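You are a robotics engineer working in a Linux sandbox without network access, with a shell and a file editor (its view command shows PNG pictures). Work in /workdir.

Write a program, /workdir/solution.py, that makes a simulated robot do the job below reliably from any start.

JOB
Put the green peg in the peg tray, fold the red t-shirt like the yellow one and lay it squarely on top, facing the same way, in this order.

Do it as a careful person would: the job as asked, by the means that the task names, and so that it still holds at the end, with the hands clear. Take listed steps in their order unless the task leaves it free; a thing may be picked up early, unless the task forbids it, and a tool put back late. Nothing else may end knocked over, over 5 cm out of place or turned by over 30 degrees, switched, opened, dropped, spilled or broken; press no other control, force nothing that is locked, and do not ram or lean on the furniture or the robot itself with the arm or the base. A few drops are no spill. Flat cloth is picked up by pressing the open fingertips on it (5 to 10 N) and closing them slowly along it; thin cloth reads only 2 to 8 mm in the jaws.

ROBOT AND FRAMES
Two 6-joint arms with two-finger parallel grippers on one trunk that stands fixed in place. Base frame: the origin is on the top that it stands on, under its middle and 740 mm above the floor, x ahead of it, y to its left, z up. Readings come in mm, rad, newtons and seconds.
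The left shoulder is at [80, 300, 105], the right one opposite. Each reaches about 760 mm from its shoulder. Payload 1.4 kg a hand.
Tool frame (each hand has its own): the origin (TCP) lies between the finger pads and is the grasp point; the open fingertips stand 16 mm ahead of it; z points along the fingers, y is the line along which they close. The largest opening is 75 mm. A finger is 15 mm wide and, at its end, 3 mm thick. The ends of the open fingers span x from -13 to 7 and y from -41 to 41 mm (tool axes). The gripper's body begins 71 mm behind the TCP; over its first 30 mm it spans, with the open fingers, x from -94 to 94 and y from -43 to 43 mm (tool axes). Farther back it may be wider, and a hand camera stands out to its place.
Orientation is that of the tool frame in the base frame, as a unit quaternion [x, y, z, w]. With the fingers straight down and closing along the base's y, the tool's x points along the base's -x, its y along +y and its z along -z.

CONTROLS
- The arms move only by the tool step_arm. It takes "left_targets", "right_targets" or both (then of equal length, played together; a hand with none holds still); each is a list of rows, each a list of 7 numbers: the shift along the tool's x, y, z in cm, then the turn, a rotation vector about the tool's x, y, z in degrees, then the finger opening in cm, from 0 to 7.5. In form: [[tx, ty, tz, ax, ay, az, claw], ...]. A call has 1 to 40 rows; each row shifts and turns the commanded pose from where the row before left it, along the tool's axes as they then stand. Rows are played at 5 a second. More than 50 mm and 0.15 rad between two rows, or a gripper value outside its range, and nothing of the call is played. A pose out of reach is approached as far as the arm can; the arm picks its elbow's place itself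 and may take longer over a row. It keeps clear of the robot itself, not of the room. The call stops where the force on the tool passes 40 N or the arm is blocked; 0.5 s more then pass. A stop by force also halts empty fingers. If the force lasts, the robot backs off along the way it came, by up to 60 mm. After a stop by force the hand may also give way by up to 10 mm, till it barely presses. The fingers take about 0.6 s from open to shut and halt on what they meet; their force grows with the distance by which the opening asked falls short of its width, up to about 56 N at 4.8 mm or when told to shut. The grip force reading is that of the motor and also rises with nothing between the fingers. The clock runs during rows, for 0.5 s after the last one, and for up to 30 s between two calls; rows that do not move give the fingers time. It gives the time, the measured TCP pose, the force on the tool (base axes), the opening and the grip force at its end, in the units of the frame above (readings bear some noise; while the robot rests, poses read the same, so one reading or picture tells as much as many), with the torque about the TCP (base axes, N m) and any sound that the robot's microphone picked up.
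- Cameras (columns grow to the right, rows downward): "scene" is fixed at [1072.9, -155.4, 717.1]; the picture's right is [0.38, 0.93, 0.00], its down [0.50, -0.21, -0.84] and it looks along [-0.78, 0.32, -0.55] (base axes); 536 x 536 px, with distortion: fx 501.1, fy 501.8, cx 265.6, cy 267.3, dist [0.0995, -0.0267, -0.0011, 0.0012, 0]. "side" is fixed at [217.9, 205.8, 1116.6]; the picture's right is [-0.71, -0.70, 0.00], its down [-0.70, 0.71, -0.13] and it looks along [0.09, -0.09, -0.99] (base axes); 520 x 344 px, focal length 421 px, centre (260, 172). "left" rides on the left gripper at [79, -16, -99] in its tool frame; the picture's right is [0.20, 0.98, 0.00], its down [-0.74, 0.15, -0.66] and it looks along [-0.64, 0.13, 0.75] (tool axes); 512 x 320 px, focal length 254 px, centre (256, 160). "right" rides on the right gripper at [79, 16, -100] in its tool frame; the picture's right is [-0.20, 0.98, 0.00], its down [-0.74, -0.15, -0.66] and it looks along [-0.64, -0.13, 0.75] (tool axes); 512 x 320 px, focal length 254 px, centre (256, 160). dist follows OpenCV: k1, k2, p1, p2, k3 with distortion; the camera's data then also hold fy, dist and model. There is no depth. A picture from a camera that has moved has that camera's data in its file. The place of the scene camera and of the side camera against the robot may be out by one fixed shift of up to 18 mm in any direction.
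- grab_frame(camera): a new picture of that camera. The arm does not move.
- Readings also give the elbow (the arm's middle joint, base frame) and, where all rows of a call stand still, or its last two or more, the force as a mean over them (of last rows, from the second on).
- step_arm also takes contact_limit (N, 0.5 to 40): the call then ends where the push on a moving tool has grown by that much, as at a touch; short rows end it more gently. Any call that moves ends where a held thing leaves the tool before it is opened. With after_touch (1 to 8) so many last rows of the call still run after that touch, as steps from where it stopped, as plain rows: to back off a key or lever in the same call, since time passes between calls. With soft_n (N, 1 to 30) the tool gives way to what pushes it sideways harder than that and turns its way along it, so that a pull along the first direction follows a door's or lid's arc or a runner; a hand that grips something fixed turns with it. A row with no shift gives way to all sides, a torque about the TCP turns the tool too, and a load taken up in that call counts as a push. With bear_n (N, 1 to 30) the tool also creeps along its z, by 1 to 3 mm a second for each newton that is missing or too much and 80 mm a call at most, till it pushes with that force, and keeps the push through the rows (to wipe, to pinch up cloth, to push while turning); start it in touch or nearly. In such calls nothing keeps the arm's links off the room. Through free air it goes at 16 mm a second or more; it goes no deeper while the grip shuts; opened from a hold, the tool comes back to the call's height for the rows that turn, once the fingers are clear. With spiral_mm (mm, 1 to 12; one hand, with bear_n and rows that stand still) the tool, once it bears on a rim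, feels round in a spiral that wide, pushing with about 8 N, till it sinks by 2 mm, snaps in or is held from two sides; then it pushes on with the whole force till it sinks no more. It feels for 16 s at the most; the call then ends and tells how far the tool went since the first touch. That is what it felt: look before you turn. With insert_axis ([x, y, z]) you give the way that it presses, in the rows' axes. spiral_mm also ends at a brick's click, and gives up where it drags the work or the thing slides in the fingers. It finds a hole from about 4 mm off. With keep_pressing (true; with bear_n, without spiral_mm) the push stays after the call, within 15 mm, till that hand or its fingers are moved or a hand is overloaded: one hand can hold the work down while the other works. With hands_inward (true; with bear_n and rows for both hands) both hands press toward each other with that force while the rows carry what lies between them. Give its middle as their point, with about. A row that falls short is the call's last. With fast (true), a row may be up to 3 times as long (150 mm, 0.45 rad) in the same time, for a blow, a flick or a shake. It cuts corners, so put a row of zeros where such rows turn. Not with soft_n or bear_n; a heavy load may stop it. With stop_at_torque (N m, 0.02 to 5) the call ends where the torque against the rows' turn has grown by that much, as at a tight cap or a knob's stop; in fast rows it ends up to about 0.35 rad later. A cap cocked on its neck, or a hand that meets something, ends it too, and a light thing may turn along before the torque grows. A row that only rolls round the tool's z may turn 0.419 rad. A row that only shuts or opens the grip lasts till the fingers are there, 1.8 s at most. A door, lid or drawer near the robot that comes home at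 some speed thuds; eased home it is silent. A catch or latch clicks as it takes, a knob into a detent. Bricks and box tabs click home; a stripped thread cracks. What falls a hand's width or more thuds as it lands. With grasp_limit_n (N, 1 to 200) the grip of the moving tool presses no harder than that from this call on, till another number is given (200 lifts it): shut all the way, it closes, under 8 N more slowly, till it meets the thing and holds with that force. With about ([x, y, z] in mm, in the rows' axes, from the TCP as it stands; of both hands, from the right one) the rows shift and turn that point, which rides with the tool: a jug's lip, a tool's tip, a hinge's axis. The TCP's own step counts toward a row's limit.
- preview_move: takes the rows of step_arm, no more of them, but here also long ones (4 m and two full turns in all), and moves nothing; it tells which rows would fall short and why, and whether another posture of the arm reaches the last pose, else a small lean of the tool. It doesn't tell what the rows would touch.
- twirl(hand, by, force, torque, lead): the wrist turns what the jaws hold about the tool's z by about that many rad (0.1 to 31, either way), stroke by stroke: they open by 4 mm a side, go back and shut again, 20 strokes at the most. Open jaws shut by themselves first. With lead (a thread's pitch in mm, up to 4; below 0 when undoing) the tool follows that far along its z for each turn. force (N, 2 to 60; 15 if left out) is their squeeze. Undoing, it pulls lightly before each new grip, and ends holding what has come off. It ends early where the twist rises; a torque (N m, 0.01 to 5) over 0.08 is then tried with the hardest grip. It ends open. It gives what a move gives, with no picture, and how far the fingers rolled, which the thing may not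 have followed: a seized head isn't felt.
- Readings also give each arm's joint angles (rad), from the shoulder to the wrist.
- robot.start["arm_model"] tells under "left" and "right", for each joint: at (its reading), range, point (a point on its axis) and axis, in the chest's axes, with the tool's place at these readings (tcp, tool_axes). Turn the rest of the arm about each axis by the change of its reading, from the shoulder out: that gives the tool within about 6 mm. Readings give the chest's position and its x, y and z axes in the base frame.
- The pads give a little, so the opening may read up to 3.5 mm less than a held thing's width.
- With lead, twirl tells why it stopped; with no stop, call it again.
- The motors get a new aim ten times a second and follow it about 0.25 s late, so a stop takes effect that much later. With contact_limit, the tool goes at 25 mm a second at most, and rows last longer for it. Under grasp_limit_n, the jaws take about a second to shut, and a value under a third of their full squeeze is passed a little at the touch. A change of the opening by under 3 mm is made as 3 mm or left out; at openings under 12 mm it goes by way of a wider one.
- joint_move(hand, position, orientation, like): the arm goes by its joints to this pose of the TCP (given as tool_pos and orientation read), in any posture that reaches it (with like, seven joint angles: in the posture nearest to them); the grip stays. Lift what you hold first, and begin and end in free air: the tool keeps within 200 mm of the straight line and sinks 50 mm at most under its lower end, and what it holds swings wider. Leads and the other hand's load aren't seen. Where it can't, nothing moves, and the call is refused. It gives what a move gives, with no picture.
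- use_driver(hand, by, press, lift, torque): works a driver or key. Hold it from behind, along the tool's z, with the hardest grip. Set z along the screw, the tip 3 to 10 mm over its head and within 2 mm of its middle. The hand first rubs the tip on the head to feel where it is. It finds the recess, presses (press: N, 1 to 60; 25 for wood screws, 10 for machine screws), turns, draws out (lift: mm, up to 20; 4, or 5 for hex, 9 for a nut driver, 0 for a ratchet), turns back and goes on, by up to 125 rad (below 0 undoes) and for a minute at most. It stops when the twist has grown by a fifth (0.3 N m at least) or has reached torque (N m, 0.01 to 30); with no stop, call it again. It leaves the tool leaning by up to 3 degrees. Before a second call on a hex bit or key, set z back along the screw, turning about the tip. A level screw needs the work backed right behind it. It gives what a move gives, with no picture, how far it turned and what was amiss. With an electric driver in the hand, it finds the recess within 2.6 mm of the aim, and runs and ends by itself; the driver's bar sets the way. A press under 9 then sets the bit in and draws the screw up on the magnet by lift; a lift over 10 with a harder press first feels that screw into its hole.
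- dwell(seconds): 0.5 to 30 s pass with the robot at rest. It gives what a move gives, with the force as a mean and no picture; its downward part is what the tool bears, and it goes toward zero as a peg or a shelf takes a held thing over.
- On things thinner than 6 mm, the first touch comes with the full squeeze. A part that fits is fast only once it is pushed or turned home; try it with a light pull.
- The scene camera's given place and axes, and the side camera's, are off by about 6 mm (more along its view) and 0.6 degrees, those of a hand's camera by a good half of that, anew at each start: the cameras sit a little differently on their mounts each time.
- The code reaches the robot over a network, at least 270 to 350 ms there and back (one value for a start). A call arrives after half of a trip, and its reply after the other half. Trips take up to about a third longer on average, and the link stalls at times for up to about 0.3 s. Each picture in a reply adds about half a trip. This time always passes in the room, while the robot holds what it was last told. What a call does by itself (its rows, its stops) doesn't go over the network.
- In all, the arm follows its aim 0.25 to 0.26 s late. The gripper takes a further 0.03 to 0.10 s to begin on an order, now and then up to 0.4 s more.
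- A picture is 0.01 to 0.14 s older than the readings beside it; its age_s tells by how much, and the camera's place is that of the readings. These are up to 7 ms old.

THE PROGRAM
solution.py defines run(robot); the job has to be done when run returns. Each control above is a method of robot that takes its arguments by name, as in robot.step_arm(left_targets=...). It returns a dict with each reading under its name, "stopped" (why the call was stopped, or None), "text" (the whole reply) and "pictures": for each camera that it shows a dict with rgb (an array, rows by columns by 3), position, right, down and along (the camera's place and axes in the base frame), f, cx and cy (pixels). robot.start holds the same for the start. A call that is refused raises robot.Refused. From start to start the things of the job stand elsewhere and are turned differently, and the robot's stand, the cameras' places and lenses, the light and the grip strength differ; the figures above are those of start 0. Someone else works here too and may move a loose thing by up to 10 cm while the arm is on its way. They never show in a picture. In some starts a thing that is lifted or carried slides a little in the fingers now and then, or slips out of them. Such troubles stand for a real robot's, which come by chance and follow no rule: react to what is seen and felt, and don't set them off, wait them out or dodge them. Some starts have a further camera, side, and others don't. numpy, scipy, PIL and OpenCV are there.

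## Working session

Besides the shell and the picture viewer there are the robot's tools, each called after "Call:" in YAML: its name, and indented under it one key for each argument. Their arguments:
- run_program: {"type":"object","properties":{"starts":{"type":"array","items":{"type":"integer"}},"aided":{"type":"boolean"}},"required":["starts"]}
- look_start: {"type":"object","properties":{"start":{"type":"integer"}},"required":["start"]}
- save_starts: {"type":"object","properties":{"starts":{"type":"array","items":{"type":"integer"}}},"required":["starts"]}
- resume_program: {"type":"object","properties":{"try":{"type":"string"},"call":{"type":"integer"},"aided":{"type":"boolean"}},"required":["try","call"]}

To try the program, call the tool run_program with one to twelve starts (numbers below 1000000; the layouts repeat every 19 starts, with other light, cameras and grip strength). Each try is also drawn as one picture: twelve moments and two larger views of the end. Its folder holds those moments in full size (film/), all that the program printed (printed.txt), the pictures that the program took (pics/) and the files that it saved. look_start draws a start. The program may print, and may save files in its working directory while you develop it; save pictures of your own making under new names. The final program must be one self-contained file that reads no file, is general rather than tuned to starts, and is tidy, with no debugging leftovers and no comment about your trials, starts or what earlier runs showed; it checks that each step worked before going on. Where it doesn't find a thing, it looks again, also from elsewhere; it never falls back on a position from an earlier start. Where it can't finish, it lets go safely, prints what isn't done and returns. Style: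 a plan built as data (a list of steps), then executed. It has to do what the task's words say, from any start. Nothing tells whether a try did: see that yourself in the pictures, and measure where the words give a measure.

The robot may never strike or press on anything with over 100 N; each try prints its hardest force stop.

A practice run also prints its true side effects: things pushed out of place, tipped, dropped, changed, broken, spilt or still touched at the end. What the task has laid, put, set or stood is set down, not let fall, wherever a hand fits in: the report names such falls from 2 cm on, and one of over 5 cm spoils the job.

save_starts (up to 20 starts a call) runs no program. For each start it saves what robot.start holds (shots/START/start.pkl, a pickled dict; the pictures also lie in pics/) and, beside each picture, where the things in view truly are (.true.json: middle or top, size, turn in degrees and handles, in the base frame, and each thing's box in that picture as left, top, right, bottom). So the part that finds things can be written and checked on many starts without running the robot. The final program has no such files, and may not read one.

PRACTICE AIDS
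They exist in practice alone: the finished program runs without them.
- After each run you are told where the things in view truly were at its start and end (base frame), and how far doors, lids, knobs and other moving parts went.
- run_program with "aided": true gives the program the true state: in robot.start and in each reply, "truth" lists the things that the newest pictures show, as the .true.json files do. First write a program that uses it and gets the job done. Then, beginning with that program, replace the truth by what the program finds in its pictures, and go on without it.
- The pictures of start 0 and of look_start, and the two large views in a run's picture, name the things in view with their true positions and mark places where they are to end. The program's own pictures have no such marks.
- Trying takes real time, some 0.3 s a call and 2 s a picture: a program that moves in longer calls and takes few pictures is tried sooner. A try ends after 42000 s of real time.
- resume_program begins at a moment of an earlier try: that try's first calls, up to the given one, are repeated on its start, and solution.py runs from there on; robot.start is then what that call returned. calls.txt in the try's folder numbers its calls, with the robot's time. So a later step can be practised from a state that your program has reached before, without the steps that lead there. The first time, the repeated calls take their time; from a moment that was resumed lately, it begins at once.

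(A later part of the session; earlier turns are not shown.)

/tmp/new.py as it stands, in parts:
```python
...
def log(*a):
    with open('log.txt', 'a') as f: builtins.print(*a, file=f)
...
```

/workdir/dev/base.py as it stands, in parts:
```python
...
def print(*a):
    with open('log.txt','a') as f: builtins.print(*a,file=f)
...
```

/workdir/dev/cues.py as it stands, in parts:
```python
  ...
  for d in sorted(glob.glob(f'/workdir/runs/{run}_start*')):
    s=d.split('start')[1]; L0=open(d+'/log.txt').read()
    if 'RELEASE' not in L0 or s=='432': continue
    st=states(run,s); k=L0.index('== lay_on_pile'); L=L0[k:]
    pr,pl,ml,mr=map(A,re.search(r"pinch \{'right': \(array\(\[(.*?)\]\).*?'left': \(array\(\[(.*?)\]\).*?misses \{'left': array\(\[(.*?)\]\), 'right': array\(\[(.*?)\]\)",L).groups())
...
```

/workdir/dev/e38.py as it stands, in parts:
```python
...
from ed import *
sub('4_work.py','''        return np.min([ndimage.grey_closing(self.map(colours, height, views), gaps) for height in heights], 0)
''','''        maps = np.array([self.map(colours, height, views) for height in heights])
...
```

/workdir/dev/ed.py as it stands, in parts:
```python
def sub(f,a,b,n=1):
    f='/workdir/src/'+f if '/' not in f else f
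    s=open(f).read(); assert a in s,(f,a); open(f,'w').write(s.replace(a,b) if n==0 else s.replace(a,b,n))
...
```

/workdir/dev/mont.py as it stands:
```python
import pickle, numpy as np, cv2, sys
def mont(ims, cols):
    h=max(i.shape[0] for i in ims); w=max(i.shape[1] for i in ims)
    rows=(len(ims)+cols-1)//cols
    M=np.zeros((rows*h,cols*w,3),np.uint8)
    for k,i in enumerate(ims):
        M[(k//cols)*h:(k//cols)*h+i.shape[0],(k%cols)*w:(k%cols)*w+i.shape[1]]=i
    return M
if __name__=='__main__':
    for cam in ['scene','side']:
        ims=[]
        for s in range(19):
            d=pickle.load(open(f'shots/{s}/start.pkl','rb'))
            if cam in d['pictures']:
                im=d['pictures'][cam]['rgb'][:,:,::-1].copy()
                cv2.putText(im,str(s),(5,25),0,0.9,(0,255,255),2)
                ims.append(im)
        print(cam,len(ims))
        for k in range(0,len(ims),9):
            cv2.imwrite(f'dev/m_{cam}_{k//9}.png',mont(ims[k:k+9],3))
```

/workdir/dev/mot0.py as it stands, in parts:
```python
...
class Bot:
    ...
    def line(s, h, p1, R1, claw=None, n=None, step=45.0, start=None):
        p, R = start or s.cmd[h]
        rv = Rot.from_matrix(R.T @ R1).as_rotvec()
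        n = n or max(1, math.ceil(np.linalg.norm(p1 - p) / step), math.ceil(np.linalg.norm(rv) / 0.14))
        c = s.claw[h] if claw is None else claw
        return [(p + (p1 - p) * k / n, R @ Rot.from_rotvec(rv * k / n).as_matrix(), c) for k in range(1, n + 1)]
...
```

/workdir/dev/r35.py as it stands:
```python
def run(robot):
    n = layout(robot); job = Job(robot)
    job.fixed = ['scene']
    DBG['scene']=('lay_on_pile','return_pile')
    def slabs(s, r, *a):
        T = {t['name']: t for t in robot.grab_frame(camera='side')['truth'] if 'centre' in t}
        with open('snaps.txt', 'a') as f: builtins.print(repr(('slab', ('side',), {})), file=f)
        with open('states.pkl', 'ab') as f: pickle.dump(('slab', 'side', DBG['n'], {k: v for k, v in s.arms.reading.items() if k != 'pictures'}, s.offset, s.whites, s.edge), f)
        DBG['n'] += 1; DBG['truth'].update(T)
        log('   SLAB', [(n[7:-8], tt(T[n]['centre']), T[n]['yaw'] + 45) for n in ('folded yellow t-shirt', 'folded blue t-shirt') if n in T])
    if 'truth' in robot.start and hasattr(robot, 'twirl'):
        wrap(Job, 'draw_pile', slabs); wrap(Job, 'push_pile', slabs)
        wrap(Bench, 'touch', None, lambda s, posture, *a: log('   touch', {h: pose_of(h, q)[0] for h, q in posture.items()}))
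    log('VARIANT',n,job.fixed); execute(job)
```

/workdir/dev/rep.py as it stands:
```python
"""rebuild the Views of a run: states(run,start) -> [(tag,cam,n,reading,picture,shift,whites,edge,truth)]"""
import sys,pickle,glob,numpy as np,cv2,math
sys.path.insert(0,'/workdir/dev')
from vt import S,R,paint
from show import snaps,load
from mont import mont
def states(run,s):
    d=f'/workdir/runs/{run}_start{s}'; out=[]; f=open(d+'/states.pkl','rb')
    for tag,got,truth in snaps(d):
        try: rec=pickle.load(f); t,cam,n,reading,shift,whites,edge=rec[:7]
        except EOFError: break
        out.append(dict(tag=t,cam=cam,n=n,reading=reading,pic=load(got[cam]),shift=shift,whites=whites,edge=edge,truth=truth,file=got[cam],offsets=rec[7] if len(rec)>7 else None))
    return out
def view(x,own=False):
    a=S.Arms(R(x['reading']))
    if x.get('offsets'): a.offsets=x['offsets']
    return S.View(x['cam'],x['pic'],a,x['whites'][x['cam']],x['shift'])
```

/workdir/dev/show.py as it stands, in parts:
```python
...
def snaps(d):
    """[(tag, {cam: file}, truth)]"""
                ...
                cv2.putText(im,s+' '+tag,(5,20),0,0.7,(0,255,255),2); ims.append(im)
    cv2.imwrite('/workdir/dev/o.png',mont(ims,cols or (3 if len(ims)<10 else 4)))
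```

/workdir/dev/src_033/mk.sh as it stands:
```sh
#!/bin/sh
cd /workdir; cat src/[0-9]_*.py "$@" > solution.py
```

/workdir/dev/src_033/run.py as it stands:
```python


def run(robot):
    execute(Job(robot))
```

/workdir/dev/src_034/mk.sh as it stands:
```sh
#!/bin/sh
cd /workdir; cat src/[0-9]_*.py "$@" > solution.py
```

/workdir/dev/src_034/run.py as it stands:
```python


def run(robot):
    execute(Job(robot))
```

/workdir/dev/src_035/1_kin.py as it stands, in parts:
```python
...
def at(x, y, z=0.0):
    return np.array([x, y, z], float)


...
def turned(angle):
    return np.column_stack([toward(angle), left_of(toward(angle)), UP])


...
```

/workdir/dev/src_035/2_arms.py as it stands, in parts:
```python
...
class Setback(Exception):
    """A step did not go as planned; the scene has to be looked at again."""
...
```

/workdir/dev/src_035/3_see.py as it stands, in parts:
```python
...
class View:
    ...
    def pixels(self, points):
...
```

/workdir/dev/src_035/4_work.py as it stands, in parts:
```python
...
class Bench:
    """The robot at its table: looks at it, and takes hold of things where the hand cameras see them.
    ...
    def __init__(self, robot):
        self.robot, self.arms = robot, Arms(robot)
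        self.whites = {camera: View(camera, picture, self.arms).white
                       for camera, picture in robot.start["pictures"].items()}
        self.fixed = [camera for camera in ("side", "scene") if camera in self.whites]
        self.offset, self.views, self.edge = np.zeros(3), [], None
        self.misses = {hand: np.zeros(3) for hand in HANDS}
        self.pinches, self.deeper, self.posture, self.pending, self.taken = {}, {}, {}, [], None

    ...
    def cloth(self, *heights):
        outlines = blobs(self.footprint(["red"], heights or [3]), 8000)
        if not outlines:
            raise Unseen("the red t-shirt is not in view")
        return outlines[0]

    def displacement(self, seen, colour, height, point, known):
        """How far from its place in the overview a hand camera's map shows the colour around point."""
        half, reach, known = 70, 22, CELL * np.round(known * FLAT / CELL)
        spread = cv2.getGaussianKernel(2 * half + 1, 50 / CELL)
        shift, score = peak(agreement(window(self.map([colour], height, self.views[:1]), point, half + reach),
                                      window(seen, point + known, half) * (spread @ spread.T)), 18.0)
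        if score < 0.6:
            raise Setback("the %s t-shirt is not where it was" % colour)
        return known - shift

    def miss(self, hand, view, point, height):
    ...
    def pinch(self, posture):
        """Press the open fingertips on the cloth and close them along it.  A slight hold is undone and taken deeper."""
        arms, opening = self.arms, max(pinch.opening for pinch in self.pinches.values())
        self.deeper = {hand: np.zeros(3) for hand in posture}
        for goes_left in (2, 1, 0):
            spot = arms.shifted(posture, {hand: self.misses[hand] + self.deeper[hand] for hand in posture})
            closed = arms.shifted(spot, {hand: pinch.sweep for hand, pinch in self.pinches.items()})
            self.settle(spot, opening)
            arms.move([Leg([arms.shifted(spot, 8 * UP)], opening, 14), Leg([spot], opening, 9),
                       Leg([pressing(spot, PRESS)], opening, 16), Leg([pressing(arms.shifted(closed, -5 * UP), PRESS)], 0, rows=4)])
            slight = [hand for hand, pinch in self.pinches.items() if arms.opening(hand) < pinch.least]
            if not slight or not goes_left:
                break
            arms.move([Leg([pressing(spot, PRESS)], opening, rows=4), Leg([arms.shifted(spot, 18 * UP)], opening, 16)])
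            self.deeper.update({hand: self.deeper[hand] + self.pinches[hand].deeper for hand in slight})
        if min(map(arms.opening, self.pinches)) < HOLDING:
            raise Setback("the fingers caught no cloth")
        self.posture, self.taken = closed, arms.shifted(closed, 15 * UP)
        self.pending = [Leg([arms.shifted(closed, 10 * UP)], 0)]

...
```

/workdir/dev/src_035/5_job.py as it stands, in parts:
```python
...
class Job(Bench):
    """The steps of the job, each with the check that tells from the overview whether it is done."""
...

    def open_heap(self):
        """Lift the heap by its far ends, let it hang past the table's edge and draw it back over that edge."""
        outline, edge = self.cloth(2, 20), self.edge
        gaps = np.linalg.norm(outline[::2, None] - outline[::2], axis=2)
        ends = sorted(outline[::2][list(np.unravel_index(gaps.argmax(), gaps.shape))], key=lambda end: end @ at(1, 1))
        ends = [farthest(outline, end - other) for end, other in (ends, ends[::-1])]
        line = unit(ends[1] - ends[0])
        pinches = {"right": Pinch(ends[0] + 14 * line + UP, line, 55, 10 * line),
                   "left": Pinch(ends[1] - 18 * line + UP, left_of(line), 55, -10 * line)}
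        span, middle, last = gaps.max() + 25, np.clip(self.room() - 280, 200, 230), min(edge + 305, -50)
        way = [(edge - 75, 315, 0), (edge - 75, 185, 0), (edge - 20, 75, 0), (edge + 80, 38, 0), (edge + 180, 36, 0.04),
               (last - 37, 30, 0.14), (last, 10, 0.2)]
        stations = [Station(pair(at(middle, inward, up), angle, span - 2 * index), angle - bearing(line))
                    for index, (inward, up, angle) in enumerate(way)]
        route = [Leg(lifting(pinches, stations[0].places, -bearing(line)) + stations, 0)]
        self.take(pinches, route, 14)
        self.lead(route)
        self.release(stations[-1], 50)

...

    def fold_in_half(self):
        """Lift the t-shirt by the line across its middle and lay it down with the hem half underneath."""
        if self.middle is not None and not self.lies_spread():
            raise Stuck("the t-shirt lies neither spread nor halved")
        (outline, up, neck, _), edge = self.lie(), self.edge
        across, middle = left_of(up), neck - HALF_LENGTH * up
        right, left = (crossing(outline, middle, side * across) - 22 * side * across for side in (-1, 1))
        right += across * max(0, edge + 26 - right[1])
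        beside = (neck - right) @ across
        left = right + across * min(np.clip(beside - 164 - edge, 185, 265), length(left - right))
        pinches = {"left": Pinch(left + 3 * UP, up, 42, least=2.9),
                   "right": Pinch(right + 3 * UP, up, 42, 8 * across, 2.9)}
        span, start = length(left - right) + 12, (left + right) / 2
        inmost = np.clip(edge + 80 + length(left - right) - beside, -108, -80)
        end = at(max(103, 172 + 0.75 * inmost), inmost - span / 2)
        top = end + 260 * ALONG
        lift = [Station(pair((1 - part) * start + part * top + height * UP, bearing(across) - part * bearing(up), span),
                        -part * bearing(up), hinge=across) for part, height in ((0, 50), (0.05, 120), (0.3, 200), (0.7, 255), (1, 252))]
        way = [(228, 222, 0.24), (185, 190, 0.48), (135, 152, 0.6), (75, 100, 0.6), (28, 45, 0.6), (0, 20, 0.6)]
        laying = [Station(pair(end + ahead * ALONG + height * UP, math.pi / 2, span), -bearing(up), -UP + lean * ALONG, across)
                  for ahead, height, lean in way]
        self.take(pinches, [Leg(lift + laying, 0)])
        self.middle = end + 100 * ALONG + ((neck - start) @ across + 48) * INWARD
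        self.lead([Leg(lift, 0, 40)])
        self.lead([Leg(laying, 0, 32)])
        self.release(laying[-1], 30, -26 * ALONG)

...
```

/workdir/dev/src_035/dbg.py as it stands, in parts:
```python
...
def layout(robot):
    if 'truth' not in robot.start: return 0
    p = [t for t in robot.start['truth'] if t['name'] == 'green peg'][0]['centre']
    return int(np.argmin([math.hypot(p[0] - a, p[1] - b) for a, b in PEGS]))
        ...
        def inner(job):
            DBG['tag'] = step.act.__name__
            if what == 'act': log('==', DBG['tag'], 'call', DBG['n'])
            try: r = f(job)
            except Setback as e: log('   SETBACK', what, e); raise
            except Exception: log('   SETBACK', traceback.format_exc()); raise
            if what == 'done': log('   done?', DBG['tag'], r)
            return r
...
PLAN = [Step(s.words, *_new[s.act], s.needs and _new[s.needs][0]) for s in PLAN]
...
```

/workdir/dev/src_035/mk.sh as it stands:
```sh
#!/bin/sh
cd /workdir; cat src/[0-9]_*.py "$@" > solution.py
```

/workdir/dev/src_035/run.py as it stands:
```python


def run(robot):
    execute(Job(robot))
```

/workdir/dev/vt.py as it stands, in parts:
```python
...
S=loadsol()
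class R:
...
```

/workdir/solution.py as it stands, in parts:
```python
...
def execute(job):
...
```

```bash
cd /workdir && cat > dev/t33.py <<'EOF'
import sys; sys.path.insert(0,'/workdir/dev')
from rep import *
from show import uvmap
run=sys.argv[1]; ims=[]
for s in sys.argv[2:]:
    seen=set()
    for x in states(run,s):
        if x['cam'] in('side','scene') and x['tag'] in ('open_heap','spread','fold_in_half') and (x['tag'],x['cam']) not in seen:
            seen.add((x['tag'],x['cam'])); v=view(x)
            Vv,Uu=np.meshgrid(np.arange(20,-460,-1.6),np.arange(0,620,1.6),indexing='ij')
            im=cv2.remap(v.picture['rgb'][:,:,::-1].copy(),v.pixels(np.dstack([Uu,Vv,0*Uu+3])),None,cv2.INTER_LINEAR); im=np.uint8(np.clip(im*(170/max(1,np.percentile(im,80))),0,255))
            cv2.line(im,(0,int((20-x['edge'])/1.6)),(400,int((20-x['edge'])/1.6)),(255,255,0),1)
            cv2.putText(im,f"{s} {x['tag']} {x['cam']}",(5,15),0,0.5,(0,255,255),1); ims.append((x['cam'],im))
cv2.imwrite('/workdir/dev/o.png',mont([im for c,im in sorted(ims,key=lambda t:t[0])],3))
EOF
python3 dev/t33.py 035 538
```

```text
(no output)
```

View /workdir/dev/o.png

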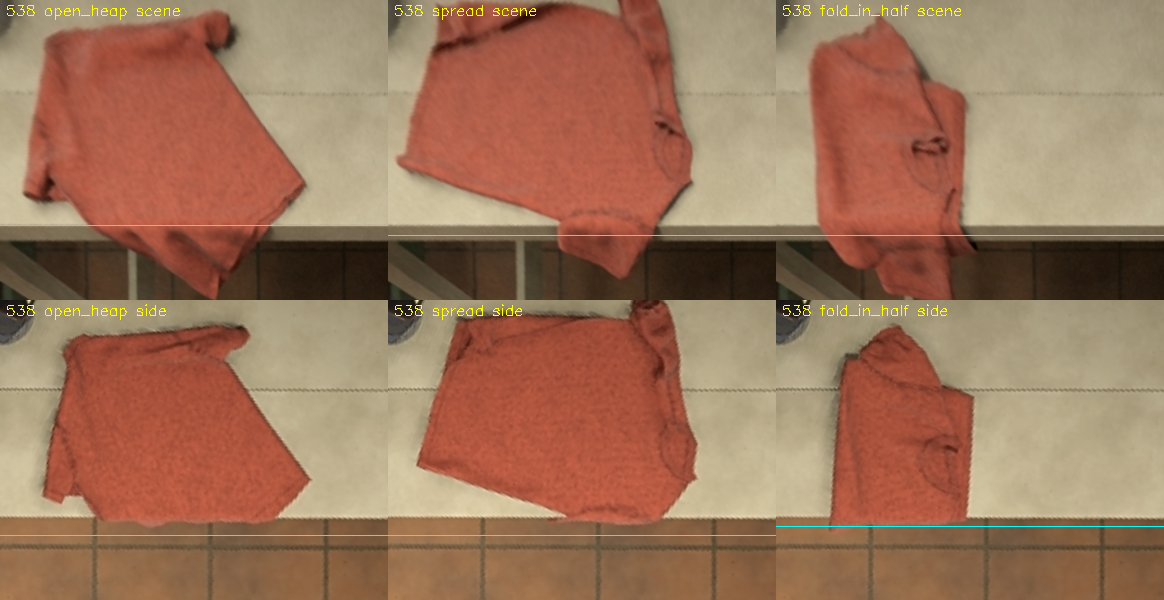

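```bash
cd /workdir && cat > dev/t34.py <<'EOF'
import sys,re; sys.path.insert(0,'/workdir/dev')
from rep import *
np.set_printoptions(precision=0,suppress=True,linewidth=200)
for d in sorted(glob.glob('/workdir/runs/03[35]_start*')):
    run,s=d.split('/')[-1].split('_start'); L=open(d+'/log.txt').read()
    home=re.search(r"pile \[\s*(\S+)\s+(\S+)\s+\S+\] (\d+) true \[\(\[(\d+), (\S+), \d+\], (\S+)\)",L); slabs=re.findall(r"SLAB (\[.*\])",L)
    piles=re.findall(r"pile \[\s*(\S+)\s+(\S+)\s+\S+\] (\d+) true",L[:L.find('== lay_on')])
    X=[x for x in states(run,s) if x['tag']=='lay_on_pile' and x['cam']==('scene' if "VARIANT" in L and "['scene']" in L[:200] else 'side')]
    line=''
    if X:
        x=X[-1]; v=view(x); job=S.Job(R(dict(x['reading'],pictures={}))); job.views=[v]; job.edge=x['edge']; c=S.at(float(piles[-1][0]),float(piles[-1][1])); a=math.radians(float(piles[-1][2]))
        for hs in ((64,),(48,66),(44,60)):
            local=(job.cloth(*hs)-c)@S.turned(a); line+=' '+str((np.percentile(local[:,:2],(4,96),axis=0)*[[-1],[1]]-np.divide(S.PILE_SIZE,2)).ravel())
    last=eval(slabs[-1]) if slabs else []
    print(run,s,'home',home and home.groups()[3:],'end',[(t[1][0],t[1][1],round(t[2])) for t in last],line)
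EOF
python3 dev/t34.py
```

```text
033 421 home ('764', '-169', '86.0') end [(746, -161, 103), (745, -158, 103)]  [17.  2.  1. 16.] [16.  2. -2. 13.] [18.  4. -2. 12.]
033 422 home ('692', '-177', '91.0') end [(684, -185, 99), (680, -184, 96)]  [ 6. 13. 11.  3.] [ 5. 13.  9.  3.] [ 7. 13.  9.  3.]
033 423 home ('601', '-164', '97.0') end [(593, -171, 91), (595, -173, 89)]  [17.  5.  8. 13.] [15.  4.  4. 10.] [19.  6.  3.  9.]
033 424 home ('765', '-165', '98.0') end [(757, -163, 105), (750, -163, 102)]  [6. 5. 3. 9.] [5. 4. 2. 9.] [7. 6. 2. 9.]
033 426 home ('792', '-158', '91.0') end [(778, -136, 109), (775, -136, 106)]  [ 20.   6. -19.   8.] [ 20.   6. -19.   6.] [ 20.   8. -19.   6.]
033 429 home ('781', '-161', '96.0') end [(769, -140, 107), (764, -140, 105)]  [ 6. 10.  3.  5.] [ 6. 10.  2.  5.] [ 8. 10.  2.  5.]
033 431 home ('621', '-170', '88.0') end [(615, -163, 93), (615, -161, 90)]  [-4.  4.  4. 16.] [-4.  4.  4. 14.] [-2.  6.  4. 13.]
033 432 home ('703', '-206', '93.0') end [(696, -205, 97), (690, -204, 94)]  [-9.  9. 18. 21.] [-27.   3.  15.  19.] [-32.   2.  24.  23.]
033 433 home ('571', '-216', '95.0') end [(556, -221, 89), (556, -223, 86)]  [-3. -4. -4. 10.] [ -7. -10.  -5.   8.] [ -9. -12.  -2.  12.]
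033 434 home ('600', '-218', '89.0') end [(571, -225, 87), (578, -227, 87)]  [-9. -1. 12. 21.] [-14. -13.  11.  19.] [-15. -17.  15.  26.]
033 435 home ('457', '-217', '84.0') end [(446, -220, 100), (450, -218, 96)]  [ 2. 11.  8.  8.] [2. 7. 3. 7.] [ 5.  6.  2. 10.]
033 436 home ('583', '-216', '92.0') end [] 
035 532 home ('635', '-222', '91.0') end [(624, -224, 94), (622, -224, 91)]  [ 1. -0.  8.  7.] [-5. -6.  7.  6.] [-6. -8. 11. 10.]
035 533 home ('592', '-218', '86.0') end [(588, -215, 92), (586, -216, 90)]  [-11.   5.  15.   7.] [-12.  -0.  14.   6.] [-11.  -2.  14.   9.]
035 534 home ('717', '-221', '95.0') end [(697, -211, 98), (697, -214, 95)]  [-6.  9. 10. 21.] [-7. -5.  8. 19.] [-6. -8. 10. 25.]
035 535 home ('764', '-169', '86.0') end [(747, -157, 105), (740, -157, 102)]  [-4. -4.  6. 18.] [-9. -8.  5. 17.] [-11.  -9.   8.  20.]
035 536 home ('692', '-177', '91.0') end [(675, -192, 97), (672, -190, 94)]  [-14.   8.  23.  11.] [-21.   3.  22.   9.] [-23.   2.  26.  13.]
035 537 home ('601', '-164', '97.0') end [(584, -167, 90), (581, -168, 87)]  [-11.   6.  16.  31.] [-12.  -6.  15.  29.] [-12.  -9.  17.  36.]
035 538 home ('765', '-165', '98.0') end [(739, -185, 99), (732, -186, 97)]  [  71. -165.  -29.  200.] [  71. -171.  -32.  198.] [  71. -174.  -24.  205.]
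035 539 home ('758', '-219', '97.0') end [(750, -211, 99), (743, -211, 97)]  [23.  1.  7. 17.] [15. -5.  5. 16.] [12. -6. 11. 20.]
035 540 home ('792', '-158', '91.0') end [(783, -149, 107), (778, -148, 105)]  [ 7.  8.  4. 20.] [-6. -1.  2. 20.] [-9. -2.  9. 24.]
035 541 home ('734', '-221', '88.0') end [(720, -226, 97), (716, -225, 95)]  [-13.  -1.  27.  15.] [-17.  -8.  26.  13.] [-19. -10.  30.  17.]
035 542 home ('576', '-219', '94.0') end [(557, -212, 91), (553, -214, 89)]  [-0.  0. 12. 24.] [ -2. -12.  11.  21.] [ -2. -16.  12.  28.]
035 543 home ('781', '-161', '96.0') end [(778, -150, 107), (773, -151, 105)]  [-6. 12.  9.  2.] [-11.   8.   8.   0.] [-12.   8.  11.   2.]
```

```bash
cd /workdir && cat > dev/e39.py <<'EOF'
import sys; sys.path.insert(0,'/workdir/dev')
from ed import *
sub('4_work.py','''        """How far from its place in the overview a hand camera's map shows the colour around point."""
''','''        """How far from its place in the overview a hand camera's map shows the colour around point.

        If the two do not match, the overview is taken anew; if they still do not, the known displacement stands.
        """
''')
sub('4_work.py','''        if score < 0.6:
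            raise Setback("the %s t-shirt is not where it was" % colour)
        return known - shift
''','''        if score < 0.6 and colour not in self.doubted:
            self.doubted.add(colour)
            raise Setback("the %s t-shirt is not where it was" % colour)
        return known - shift * (score >= 0.6)
''')
sub('4_work.py','self.offset, self.views, self.edge = np.zeros(3), [], None','self.offset, self.views, self.edge, self.doubted = np.zeros(3), [], None, set()')
sub('4_work.py','''        self.deeper = {hand: np.zeros(3) for hand in posture}
''','''        self.deeper, self.doubted = {hand: np.zeros(3) for hand in posture}, set()
''')
EOF
python3 dev/e39.py && grep -h "SETBACK" runs/0{22,24,26,33,35}_start*/log.txt | sed 's/[0-9]\+/N/g' | cut -c1-110 | sort | uniq -c | sort -rn | head -20; grep -l "not where it was" runs/0{22,24,26,33,35}_start*/log.txt; grep -h "left the tool" runs/0{22,24,26,33,35}_start*/log.txt | awk '{print $4}' | sort | uniq -c
```

```text
     12    SETBACK done the pile is not in view
     10    SETBACK act the t-shirt lies neither halved on the table nor squarely on the pile
      6    SETBACK done nothing brown of the right size is in view
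      5    SETBACK done the red t-shirt is not in view
      5    SETBACK act the red t-shirt is not where it was
      1    SETBACK act nothing green of the right size is in view
runs/035_start538/log.txt
```

```bash
cd /workdir && grep -l "left the tool" runs/*/log.txt runs/*/printed.txt 2>/dev/null | tr '\n' ' '; echo; grep -h "left the tool" runs/*/log.txt | cut -c1-220 | head -5; echo; grep -l "slipped" runs/*/log.txt | tr '\n' ' '; echo; grep -H "again" runs/0{20,21,22,24,26,33,35}_start*/log.txt | python3 -c "
import sys,re,math
for l in sys.stdin:
    m=re.search(r'array\(\[\s*(\S+?)\s*,\s*(\S+?)\s*,',l)
    if not m or math.hypot(float(m[1]),float(m[2]))>35: print(l.strip()[:130])"; grep -c "pile is not in view" runs/0{22,24,26,33,35}_start*/log.txt | grep -v ":0"
```

```text
runs/009_start7/log.txt runs/010_start3/log.txt runs/012_start2/log.txt runs/012_start9/log.txt runs/015_start7/log.txt runs/020_start101/log.txt 
[35.1s real 473] A lay rows 40 stopped in row 3 (right hand): the held thing left the tool; the commanded pose is now the measured one ['stopped in row 3 (right hand): the held thing left the tool; the commanded pose is 
[58.8s real 364] open_heap rows 9 stopped in row 8 (right hand): the held thing left the tool; the commanded pose is now the measured one ['stopped in row 8 (right hand): the held thing left the tool; the commanded pose 
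   SETBACK stopped in row 8 (right hand): the held thing left the tool; the commanded pose is now the measured one
[183.2s real 2856] lay_on_pile rows 25 stopped in row 10 (left hand): the held thing left the tool; the commanded pose is now the measured one ['stopped in row 10 (left hand): the held thing left the tool; the commanded 
   SETBACK stopped in row 10 (left hand): the held thing left the tool; the commanded pose is now the measured one


runs/020_start104/log.txt:   again ['green'] (array([14., 46.,  0.]), 0)
runs/020_start104/log.txt:   again ['green'] (array([-16.,  36.,   0.]), 10)
runs/020_start105/log.txt:   again ['green'] (array([-50.,  24.,   0.]), -6)
runs/020_start105/log.txt:   again ['green'] (array([-50.,  -8.,   0.]), 12)
runs/020_start97/log.txt:   again ['green'] (array([-50., -10.,   0.]), 10)
runs/022_start142/log.txt:   again ['green'] (array([-22., -34.,   0.]), 0)
runs/035_start538/log.txt:   again ['green'] (array([ 46., -22.,   0.]), 0)
runs/022_start131/log.txt:2
runs/024_start103/log.txt:4
runs/024_start195/log.txt:6
```

```bash
cd /workdir && cat > dev/t35.py <<'EOF'
import sys,glob,numpy as np,os
n=0
for d in sorted(glob.glob('/workdir/runs/0[123]?_start*')):
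    if not os.path.exists(d+'/snaps.txt'): continue
    first={}; n+=1
    for l in open(d+'/snaps.txt'):
        try: tag,cams,T=eval(l)
        except Exception: break
        if tag not in ('put_peg','make_room'): break
        for k,t in T.items():
            if 'centre' not in t: continue
            c=np.array(t['centre']); f=first.setdefault(k,c)
            if np.linalg.norm(c-f)>8 and not (k=='green peg' and c[2]>10) and not (tag=='make_room' and 'folded' in k): print(d[-13:],tag,cams,k,f,c); first[k]=c
print(n)
EOF
python3 dev/t35.py | head -30; for d in 009_start7 010_start3 012_start2 012_start9 015_start7 020_start101; do grep -A3 "left the tool" runs/$d/log.txt | grep -o "open [0-9.]*" | tr '\n' ' '; echo $d; done
```

```text
ns/010_start6 put_peg ('side',) green peg [ 191. -144.    8.] [ 192. -237.    8.]
s/011_start10 put_peg ('side',) green peg [ 196. -209.    8.] [ 142. -265.    8.]
s/011_start13 put_peg ('left',) green peg [273. -64.   8.] [239. -18.   8.]
s/011_start13 put_peg ('side',) green peg [239. -18.   8.] [214.  15.   8.]
ns/014_start0 put_peg ('side',) peg tray [421. 533.  15.] [428. 527.  15.]
ns/019_start0 put_peg ('side',) green peg [252. -82.   8.] [217. -92.   8.]
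ns/019_start0 put_peg ('side',) red t-shirt [318. 105.  26.] [ 225. -106.   28.]
s/019_start11 put_peg ('side',) red t-shirt [348. 209.  26.] [ 244. -106.   23.]
s/019_start11 put_peg ('left',) folded yellow t-shirt [666. 438.  31.] [647. 481.  31.]
s/019_start11 put_peg ('left',) folded blue t-shirt [661. 433.  10.] [648. 481.  10.]
s/019_start11 put_peg ('left',) folded yellow t-shirt [647. 481.  31.] [664. 466.  31.]
s/019_start11 put_peg ('left',) folded blue t-shirt [648. 481.  10.] [688. 472.  10.]
s/019_start12 put_peg ('side',) red t-shirt [341. 133.  26.] [213. -84.  25.]
s/019_start13 put_peg ('side',) green peg [273. -64.   8.] [254. -97.   8.]
s/019_start13 put_peg ('side',) red t-shirt [330. 196.  26.] [233. -84.  33.]
s/019_start14 put_peg ('side',) red t-shirt [390. 152.  26.] [ 237. -115.   29.]
ns/019_start2 put_peg ('side',) green peg [ 263. -172.    8.] [ 281. -170.    8.]
ns/019_start2 put_peg ('side',) red t-shirt [369. 138.  26.] [282. -62.  20.]
ns/019_start3 put_peg ('side',) green peg [315. -24.   8.] [ 264. -126.    8.]
ns/019_start3 put_peg ('side',) red t-shirt [294. 173.  26.] [ 241. -109.   28.]
ns/019_start4 put_peg ('side',) green peg [235. -58.   8.] [212. -88.   8.]
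ns/019_start4 put_peg ('side',) red t-shirt [322.  81.  26.] [ 251. -116.   32.]
ns/019_start5 put_peg ('side',) green peg [181. -95.   8.] [ 166. -105.    8.]
ns/019_start5 put_peg ('side',) red t-shirt [230.  71.  26.] [ 236. -144.   28.]
ns/019_start7 put_peg ('side',) red t-shirt [406. 141.  26.] [ 246. -102.   29.]
ns/019_start8 put_peg ('side',) red t-shirt [405. 144.  26.] [ 240. -112.   23.]
ns/019_start8 put_peg ('side',) red t-shirt [ 240. -112.   23.] [ 236. -120.   24.]
ns/019_start8 put_peg ('side',) green peg [117.  15.   8.] [111.   6.   8.]
ns/019_start8 put_peg ('side',) red t-shirt [ 236. -120.   24.] [ 223. -149.   24.]
ns/019_start9 put_peg ('side',) green peg [317. -69.   8.] [ 298. -114.    8.]
open 6.2 open 0.0 009_start7
open 13.3 open 13.6 open 40.0 open 39.7 010_start3
open 0.0 open 39.8 open 40.5 012_start2
open 0.2 open 40.5 open 40.1 012_start9
open 0.3 open 2.0 open 40.0 open 39.5 015_start7
open 0.5 open 5.8 open 40.1 open 40.1 open 0.0 open 2.4 open 40.3 open 40.1 020_start101
```

```bash
cd /workdir && python3 dev/t35.py | grep -v "019_\|02[789]_\|03[01]_" | tail -n +6 | head -20; grep -v "^     " runs/010_start6/log.txt | head -24 | cut -c1-170
```

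```text
/020_start104 put_peg ('left',) green peg [317. -69.   8.] [263. -21.   8.]
/020_start104 put_peg ('left',) green peg [263. -21.   8.] [262. -12.   8.]
/020_start105 put_peg ('left',) green peg [ 196. -209.    8.] [ 183. -210.    8.]
s/020_start97 put_peg ('left',) green peg [ 263. -172.    8.] [ 314. -140.    8.]
s/020_start97 put_peg ('left',) green peg [ 314. -140.    8.] [ 321. -125.    8.]
/021_start118 put_peg ('side',) peg tray [349. 503.  15.] [356. 498.  15.]
/024_start103 put_peg ('side',) blue peg [404. 530.  13.] [411. 518.  13.]
/024_start103 put_peg ('side',) peg tray [410. 508.  15.] [417. 496.  15.]
ns/025_start1 put_peg ('side',) green peg [ 206. -194.    8.] [ 204. -203.    8.]
/033_start434 put_peg ('scene',) blue peg [388. 415.  13.] [412. 393.  13.]
224
VARIANT 6 {'bite': 26, 'sweep': 1.0, 'swing': 2, 'lean': 0.8, 'hem_along': 0, 'hold': 'collar', 'push': 5.0}
== put_peg 0 call 0
[3.5s real 7] put_peg rows 12  
   truth [[454, -96, 1], [391, -120, 1], [351, -135, 5], [528, -60, 1]] neck [331, -93, 1] open 0.24 top 73.0 
   box ['green'] Box(centre=array([  24., -232.,   12.]), angle=np.float64(-0.05875572523376427), size=(98.53555297851562, 19.26082420349121))
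   box ('brown', 'blue', 'green') Box(centre=array([710., 138.,  30.]), angle=np.float64(-0.4918092208772684), size=(157.8478546142578, 93.81464385986328))
   box ['yellow'] Box(centre=array([ 756., -154.,   42.]), angle=np.float64(-1.3618345876551372), size=(226.04176330566406, 182.99609375))
[11.9s real 21] put_peg rows 31  
   again ['green'] (array([12., -6.,  0.]), 0)
[14.3s real 27] put_peg rows 4  
[16.0s real 31] put_peg rows 3  
[20.0s real 38] put_peg rows 4  
   SETBACK the peg is not between the fingers
[22.6s real 43] put_peg rows 8  
[28.9s real 54] put_peg rows 27  
   truth [[454, -96, 1], [391, -120, 1], [351, -135, 5], [528, -60, 1]] neck [331, -93, 1] open 0.24 top 73.0 
== put_peg 1 call 10
   truth [[454, -96, 1], [391, -120, 1], [351, -135, 5], [528, -60, 1]] neck [331, -93, 1] open 0.24 top 73.0 
   box ['green'] Box(centre=array([ -30., -306.,   12.]), angle=np.float64(-0.05235987755982989), size=(96.0, 20.0))
   box ('brown', 'blue', 'green') Box(centre=array([722., 132.,  30.]), angle=np.float64(-0.4939413476459862), size=(158.07843017578125, 93.1944808959961))
   box ['yellow'] Box(centre=array([ 764., -160.,   42.]), angle=np.float64(-1.4288992756214078), size=(225.99131774902344, 182.9992218017578))
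[37.3s real 74] put_peg rows 30  
   again ['green'] (array([4., 0., 0.]), 0)
[39.9s real 80] put_peg rows 5  
```

```bash
cd /workdir && cat > dev/r36.py <<'EOF'
def run(robot):
    del PLAN[1:]
    execute(Job(robot))
EOF
src/mk.sh src/dbg.py dev/r36.py
```

```text
(no output)
```

Call:
run_program:
  starts: [6,10,13,97,104]
  aided: true

```text
start 6: the program ran to its end; ended at 51 s after 21 calls; force stops 0; side effects: none; picture: runs/036_start6/film.png
truly, at the start (base frame, mm): green peg middle [191.0, -144.0, 8.0], turned 41.0 degrees; peg tray top [422.0, 605.0, 5.0], turned 17.0 degrees; red t-shirt middle [394.0, 234.0, 26.0], its own corners (two of the hem, then the upper outer ends) [[389.0, 253.0, 1.0], [361.0, 192.0, 1.0], [344.0, 153.0, 5.0], [416.0, 331.0, 1.0]], the middle of its top edge [300.0, 168.0, 1.0], 24% lying open; folded yellow t-shirt middle [658.0, 424.0, 31.0], turned 53.0 degrees; folded blue t-shirt middle [652.0, 419.0, 10.0], turned 50.0 degrees; peg tray middle [422.0, 605.0, 15.0], turned 17.0 degrees; blue peg middle [420.0, 627.0, 13.0], turned 20.0 degrees
truly, at the end (base frame, mm): green peg middle [424.0, 591.0, 13.0], turned -163.0 degrees; peg tray top [422.0, 605.0, 5.0], turned 17.0 degrees; red t-shirt middle [394.0, 234.0, 26.0], its own corners (two of the hem, then the upper outer ends) [[389.0, 253.0, 1.0], [361.0, 192.0, 1.0], [344.0, 153.0, 5.0], [416.0, 331.0, 1.0]], the middle of its top edge [300.0, 168.0, 1.0], 24% lying open; blue peg middle [420.0, 627.0, 13.0], turned 20.0 degrees; peg tray middle [422.0, 605.0, 15.0], turned 17.0 degrees
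Done.

start 10: the program ran to its end; ended at 49 s after 20 calls; force stops 0; side effects: none; picture: runs/036_start10/film.png
truly, at the start (base frame, mm): green peg middle [196.0, -209.0, 8.0], turned 64.0 degrees; peg tray top [485.0, 513.0, 5.0], turned 62.0 degrees; red t-shirt middle [347.0, 131.0, 26.0], its own corners (two of the hem, then the upper outer ends) [[336.0, 147.0, 1.0], [332.0, 80.0, 1.0], [330.0, 38.0, 5.0], [334.0, 229.0, 1.0]], the middle of its top edge [283.0, 36.0, 1.0], 24% lying open; folded yellow t-shirt middle [562.0, 252.0, 31.0], turned 49.0 degrees; folded blue t-shirt middle [558.0, 249.0, 10.0], turned 47.0 degrees; peg tray middle [485.0, 513.0, 15.0], turned 62.0 degrees; blue peg middle [468.0, 528.0, 13.0], turned 65.0 degrees
truly, at the end (base frame, mm): green peg middle [502.0, 511.0, 13.0], turned -118.0 degrees; peg tray top [485.0, 513.0, 5.0], turned 62.0 degrees; red t-shirt middle [347.0, 131.0, 26.0], its own corners (two of the hem, then the upper outer ends) [[336.0, 147.0, 1.0], [332.0, 80.0, 1.0], [330.0, 38.0, 5.0], [334.0, 229.0, 1.0]], the middle of its top edge [283.0, 36.0, 1.0], 24% lying open; blue peg middle [468.0, 528.0, 13.0], turned 65.0 degrees; peg tray middle [485.0, 513.0, 15.0], turned 62.0 degrees
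Done.

start 13: the program ran to its end; ended at 44 s after 21 calls; force stops 0; side effects: none; picture: runs/036_start13/film.png
truly, at the start (base frame, mm): green peg middle [273.0, -64.0, 8.0], turned 25.0 degrees; peg tray top [355.0, 448.0, 5.0], turned 84.0 degrees; red t-shirt middle [330.0, 196.0, 26.0], its own corners (two of the hem, then the upper outer ends) [[318.0, 211.0, 1.0], [320.0, 144.0, 1.0], [323.0, 102.0, 5.0], [306.0, 292.0, 1.0]], the middle of its top edge [276.0, 95.0, 1.0], 24% lying open; folded yellow t-shirt middle [559.0, 319.0, 31.0], turned 43.0 degrees; peg tray middle [355.0, 448.0, 15.0], turned 84.0 degrees; folded blue t-shirt middle [559.0, 318.0, 10.0], turned 41.0 degrees; blue peg middle [334.0, 455.0, 13.0], turned 87.0 degrees
truly, at the end (base frame, mm): green peg middle [369.0, 444.0, 13.0], turned 86.0 degrees; peg tray top [355.0, 448.0, 5.0], turned 84.0 degrees; red t-shirt middle [330.0, 196.0, 26.0], its own corners (two of the hem, then the upper outer ends) [[318.0, 211.0, 1.0], [320.0, 144.0, 1.0], [323.0, 102.0, 5.0], [306.0, 292.0, 1.0]], the middle of its top edge [276.0, 95.0, 1.0], 24% lying open; blue peg middle [334.0, 455.0, 13.0], turned 87.0 degrees; peg tray middle [355.0, 448.0, 15.0], turned 84.0 degrees
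Done.

start 97: the program ran to its end; ended at 51 s after 21 calls; force stops 0; side effects: none; picture: runs/036_start97/film.png
truly, at the start (base frame, mm): green peg middle [263.0, -172.0, 8.0], turned -179.0 degrees; peg tray top [401.0, 439.0, 5.0], turned 61.0 degrees; red t-shirt middle [369.0, 138.0, 26.0], its own corners (two of the hem, then the upper outer ends) [[369.0, 157.0, 1.0], [328.0, 104.0, 1.0], [302.0, 70.0, 5.0], [414.0, 226.0, 1.0]], the middle of its top edge [262.0, 95.0, 1.0], 24% lying open; peg tray middle [401.0, 439.0, 15.0], turned 61.0 degrees; blue peg middle [384.0, 454.0, 13.0], turned 64.0 degrees; folded yellow t-shirt middle [663.0, 351.0, 31.0], turned 50.0 degrees; folded blue t-shirt middle [658.0, 347.0, 10.0], turned 47.0 degrees
truly, at the end (base frame, mm): green peg middle [413.0, 439.0, 13.0], turned 64.0 degrees; peg tray top [401.0, 439.0, 5.0], turned 61.0 degrees; red t-shirt middle [369.0, 138.0, 26.0], its own corners (two of the hem, then the upper outer ends) [[369.0, 157.0, 1.0], [328.0, 104.0, 1.0], [302.0, 70.0, 5.0], [414.0, 226.0, 1.0]], the middle of its top edge [262.0, 95.0, 1.0], 24% lying open; blue peg middle [384.0, 454.0, 13.0], turned 64.0 degrees; peg tray middle [401.0, 439.0, 15.0], turned 61.0 degrees
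Done.

start 104: the program ran to its end; ended at 45 s after 21 calls; force stops 0; side effects: none; picture: runs/036_start104/film.png
truly, at the start (base frame, mm): green peg middle [317.0, -69.0, 8.0], turned -4.0 degrees; peg tray top [485.0, 485.0, 5.0], turned 32.0 degrees; red t-shirt middle [353.0, 203.0, 26.0], its own corners (two of the hem, then the upper outer ends) [[342.0, 218.0, 1.0], [336.0, 152.0, 1.0], [334.0, 110.0, 5.0], [341.0, 301.0, 1.0]], the middle of its top edge [287.0, 109.0, 1.0], 24% lying open; peg tray middle [485.0, 485.0, 15.0], turned 32.0 degrees; blue peg middle [477.0, 506.0, 13.0], turned 35.0 degrees; folded yellow t-shirt middle [676.0, 366.0, 31.0], turned 45.0 degrees; folded blue t-shirt middle [675.0, 363.0, 10.0], turned 43.0 degrees
truly, at the end (base frame, mm): green peg middle [498.0, 477.0, 13.0], turned 34.0 degrees; peg tray top [485.0, 485.0, 5.0], turned 32.0 degrees; red t-shirt middle [353.0, 203.0, 26.0], its own corners (two of the hem, then the upper outer ends) [[342.0, 218.0, 1.0], [336.0, 152.0, 1.0], [334.0, 110.0, 5.0], [341.0, 301.0, 1.0]], the middle of its top edge [287.0, 109.0, 1.0], 24% lying open; blue peg middle [478.0, 506.0, 13.0], turned 35.0 degrees; peg tray middle [485.0, 485.0, 15.0], turned 32.0 degrees
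Done.
```

```bash
cd /workdir && src/mk.sh src/run.py; for s in 6 10 13 97 104; do echo "-- $s"; grep "again\|SETB\|done?\|==" runs/036_start$s/log.txt | cut -c1-110; done
```

```text
-- 6
   done? put_peg False
== put_peg call 7
   again ['green'] (array([  8., -10.,   0.]), 0)
   again ['green'] (array([-2.,  2.,  0.]), 0)
   again ('brown', 'blue') (array([  3., -10.,   0.]), -2)
   done? put_peg True
-- 10
   done? put_peg False
== put_peg call 7
   again ['green'] (array([-6., 12.,  0.]), 0)
   again ['green'] (array([-8., -4.,  0.]), 0)
   again ('brown', 'blue') (array([-1.,  4.,  0.]), -2)
   done? put_peg True
-- 13
   done? put_peg False
== put_peg call 7
   again ['green'] (array([ 6., -6.,  0.]), -2)
   again ['green'] (array([2., 0., 0.]), 0)
   again ('brown', 'blue') (array([ 0., -9.,  0.]), 2)
   done? put_peg True
-- 97
   done? put_peg False
== put_peg call 7
   again ['green'] (array([-18.,  10.,   0.]), 4)
   again ['green'] (array([-2.,  0.,  0.]), 0)
   again ('brown', 'blue') (array([-2.,  5.,  0.]), 0)
   done? put_peg True
-- 104
   done? put_peg False
== put_peg call 7
   again ['green'] (array([-18.,   6.,   0.]), -4)
   again ['green'] (array([0., 0., 0.]), 0)
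   again ('brown', 'blue') (array([-11.,  -1.,   0.]), 0)
   done? put_peg True
```

```bash
cd /workdir && cat > dev/r37.py <<'EOF'
def run(robot):
    del PLAN[1:]
    n = layout(robot); inner = Bench.find_box; used = []
    what, shift, turn = {0: ('green', at(30, -32), 0.0), 1: ('green', at(65, 60), 0.6), 2: ('brown', at(-70, 55), 0.0), 3: ('brown', at(-25, -35), 0.1)}[n]
    def stale(s, colours, *a):
        box = inner(s, colours, *a)
        if colours[0] == what and not used:
            used.append(1); box = box._replace(centre=box.centre + shift, angle=box.angle + turn)
        return box
    Bench.find_box = stale
    job = Job(robot); execute(job); log('done? offset', job.offset)
EOF
src/mk.sh src/dbg.py dev/r37.py
```

```text
(no output)
```

Call:
run_program:
  starts: [0,1,2,3]
  aided: true

```text
start 0: the program ran to its end; ended at 48 s after 21 calls; force stops 0; side effects: none; picture: runs/037_start0/film.png
truly, at the start (base frame, mm): green peg middle [252.0, -82.0, 8.0], turned 65.0 degrees; peg tray top [421.0, 533.0, 5.0], turned 42.0 degrees; red t-shirt middle [318.0, 105.0, 26.0], its own corners (two of the hem, then the upper outer ends) [[306.0, 119.0, 1.0], [310.0, 52.0, 1.0], [313.0, 10.0, 5.0], [293.0, 200.0, 1.0]], the middle of its top edge [266.0, 2.0, 1.0], 24% lying open; folded yellow t-shirt middle [606.0, 292.0, 31.0], turned 46.0 degrees; folded blue t-shirt middle [605.0, 289.0, 10.0], turned 43.0 degrees; peg tray middle [421.0, 533.0, 15.0], turned 42.0 degrees; blue peg middle [410.0, 552.0, 13.0], turned 45.0 degrees
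truly, at the end (base frame, mm): green peg middle [437.0, 519.0, 13.0], turned -138.0 degrees; peg tray top [422.0, 531.0, 5.0], turned 42.0 degrees; red t-shirt middle [318.0, 105.0, 26.0], its own corners (two of the hem, then the upper outer ends) [[306.0, 119.0, 1.0], [310.0, 52.0, 1.0], [313.0, 10.0, 5.0], [293.0, 200.0, 1.0]], the middle of its top edge [266.0, 2.0, 1.0], 24% lying open; blue peg middle [411.0, 551.0, 13.0], turned 45.0 degrees; peg tray middle [422.0, 531.0, 15.0], turned 42.0 degrees
Done.

start 1: the program ran to its end; ended at 79 s after 34 calls; force stops 0; side effects: none; picture: runs/037_start1/film.png
truly, at the start (base frame, mm): green peg middle [206.0, -194.0, 8.0], turned 13.0 degrees; peg tray top [354.0, 400.0, 5.0], turned 45.0 degrees; red t-shirt middle [334.0, 126.0, 26.0], its own corners (two of the hem, then the upper outer ends) [[331.0, 145.0, 1.0], [298.0, 87.0, 1.0], [278.0, 50.0, 5.0], [365.0, 220.0, 1.0]], the middle of its top edge [235.0, 68.0, 1.0], 24% lying open; peg tray middle [354.0, 400.0, 15.0], turned 45.0 degrees; blue peg middle [342.0, 420.0, 13.0], turned 48.0 degrees; folded yellow t-shirt middle [573.0, 264.0, 31.0], turned 41.0 degrees; folded blue t-shirt middle [575.0, 263.0, 10.0], turned 38.0 degrees
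truly, at the end (base frame, mm): green peg middle [363.0, 387.0, 13.0], turned 44.0 degrees; peg tray top [354.0, 400.0, 5.0], turned 45.0 degrees; red t-shirt middle [334.0, 126.0, 26.0], its own corners (two of the hem, then the upper outer ends) [[331.0, 145.0, 1.0], [298.0, 87.0, 1.0], [278.0, 50.0, 5.0], [365.0, 220.0, 1.0]], the middle of its top edge [235.0, 68.0, 1.0], 24% lying open; blue peg middle [342.0, 420.0, 13.0], turned 48.0 degrees; peg tray middle [354.0, 400.0, 15.0], turned 45.0 degrees
Done.

start 2: the program ran to its end; ended at 112 s after 40 calls; force stops 0; side effects: none; picture: runs/037_start2/film.png
truly, at the start (base frame, mm): green peg middle [263.0, -172.0, 8.0], turned -179.0 degrees; peg tray top [401.0, 439.0, 5.0], turned 61.0 degrees; red t-shirt middle [369.0, 138.0, 26.0], its own corners (two of the hem, then the upper outer ends) [[369.0, 157.0, 1.0], [328.0, 104.0, 1.0], [302.0, 70.0, 5.0], [414.0, 226.0, 1.0]], the middle of its top edge [262.0, 95.0, 1.0], 24% lying open; peg tray middle [401.0, 439.0, 15.0], turned 61.0 degrees; blue peg middle [384.0, 454.0, 13.0], turned 64.0 degrees; folded yellow t-shirt middle [663.0, 351.0, 31.0], turned 50.0 degrees; folded blue t-shirt middle [658.0, 347.0, 10.0], turned 47.0 degrees
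truly, at the end (base frame, mm): green peg middle [414.0, 431.0, 13.0], turned 60.0 degrees; peg tray top [401.0, 439.0, 5.0], turned 61.0 degrees; red t-shirt middle [369.0, 138.0, 26.0], its own corners (two of the hem, then the upper outer ends) [[369.0, 157.0, 1.0], [328.0, 104.0, 1.0], [302.0, 70.0, 5.0], [414.0, 226.0, 1.0]], the middle of its top edge [262.0, 95.0, 1.0], 24% lying open; blue peg middle [384.0, 454.0, 13.0], turned 64.0 degrees; peg tray middle [401.0, 439.0, 15.0], turned 61.0 degrees
Done.

start 3: the program ran to its end; ended at 45 s after 21 calls; force stops 0; side effects: none; picture: runs/037_start3/film.png
truly, at the start (base frame, mm): green peg middle [315.0, -24.0, 8.0], turned 12.0 degrees; peg tray top [390.0, 568.0, 5.0], turned 9.0 degrees; red t-shirt middle [294.0, 173.0, 26.0], its own corners (two of the hem, then the upper outer ends) [[281.0, 187.0, 1.0], [284.0, 121.0, 1.0], [287.0, 78.0, 5.0], [270.0, 269.0, 1.0]], the middle of its top edge [241.0, 71.0, 1.0], 24% lying open; peg tray middle [390.0, 568.0, 15.0], turned 9.0 degrees; folded yellow t-shirt middle [660.0, 421.0, 31.0], turned 41.0 degrees; folded blue t-shirt middle [661.0, 420.0, 10.0], turned 39.0 degrees; blue peg middle [391.0, 590.0, 13.0], turned 12.0 degrees
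truly, at the end (base frame, mm): green peg middle [389.0, 548.0, 13.0], turned 12.0 degrees; peg tray top [389.0, 567.0, 5.0], turned 8.0 degrees; red t-shirt middle [294.0, 173.0, 26.0], its own corners (two of the hem, then the upper outer ends) [[281.0, 187.0, 1.0], [284.0, 121.0, 1.0], [287.0, 78.0, 5.0], [270.0, 269.0, 1.0]], the middle of its top edge [241.0, 71.0, 1.0], 24% lying open; blue peg middle [391.0, 590.0, 13.0], turned 11.0 degrees; peg tray middle [389.0, 567.0, 15.0], turned 8.0 degrees
Done.
```

```bash
cd /workdir && src/mk.sh src/run.py; for s in 0 1 2 3; do echo "-- $s"; grep "again\|SETB\|done?\|==\| pile " runs/037_start$s/log.txt | cut -c1-110; done
```

```text
-- 0
   pile [ 644. -208.   39.] 93 true [([635, -222, 31], 91.0), ([632, -223, 10], 88.0)]
   done? put_peg False
== put_peg call 7
   again ['green'] (array([-34.,  22.,   0.]), 0)
   again ['green'] (array([-4., -2.,  0.]), 0)
   again ('brown', 'blue') (array([  2.5, -26. ,   0. ]), 0)
   pile [ 624. -202.   39.] 93 true [([635, -222, 31], 91.0), ([632, -223, 10], 88.0)]
   done? put_peg True
done? offset [-19.    5.6   0. ]
-- 1
   pile [ 596. -208.   39.] 86 true [([592, -218, 31], 86.0), ([593, -221, 10], 83.0)]
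   done? put_peg False
== put_peg call 7
   again ['green'] None
   SETBACK act the green thing is not where it was
   pile [ 596. -208.   39.] 86 true [([592, -218, 31], 86.0), ([593, -221, 10], 83.0)]
   done? put_peg False
== put_peg call 20
   again ['green'] (array([ 2., -6.,  0.]), 0)
   again ['green'] (array([4., 0., 0.]), -2)
   again ('brown', 'blue') (array([ -5., -11.,   0.]), -2)
   pile [ 598. -218.   39.] 86 true [([592, -218, 31], 86.0), ([593, -221, 10], 83.0)]
   done? put_peg True
done? offset [ 2.8 -9.2  0. ]
-- 2
   pile [ 738. -210.   39.] 95 true [([717, -221, 31], 95.0), ([711, -220, 10], 92.0)]
   done? put_peg False
== put_peg call 7
   again ['green'] (array([-20.,  -4.,   0.]), 0)
   again ['green'] (array([-2.,  0.,  0.]), 0)
   again ('brown', 'blue') None
   SETBACK act the brown thing is not where it was
   pile [ 738. -210.   39.] 95 true [([717, -221, 31], 95.0), ([711, -220, 10], 92.0)]
   done? put_peg False
== put_peg call 27
   again ['green'] (array([-22.,  -2.,   0.]), 0)
   again ['green'] (array([-4.,  0.,  0.]), 0)
   again ('brown', 'blue') (array([-11.5,  -3. ,   0. ]), 0)
   pile [ 714. -214.   39.] 95 true [([717, -221, 31], 95.0), ([711, -220, 10], 92.0)]
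   done? put_peg True
done? offset [-24.6  -2.8   0. ]
-- 3
   pile [ 754. -152.   39.] 88 true []
   done? put_peg False
== put_peg call 7
   again ['green'] (array([ 14., -22.,   0.]), 0)
   again ['green'] (array([ 2., -2.,  0.]), 0)
   again ('brown', 'blue') (array([17., 21.,  0.]), 0)
   pile [ 774. -162.   39.] 88 true [([764, -169, 31], 86.0), ([764, -170, 10], 84.0)]
   done? put_peg True
done? offset [ 19.6 -10.8   0. ]
```

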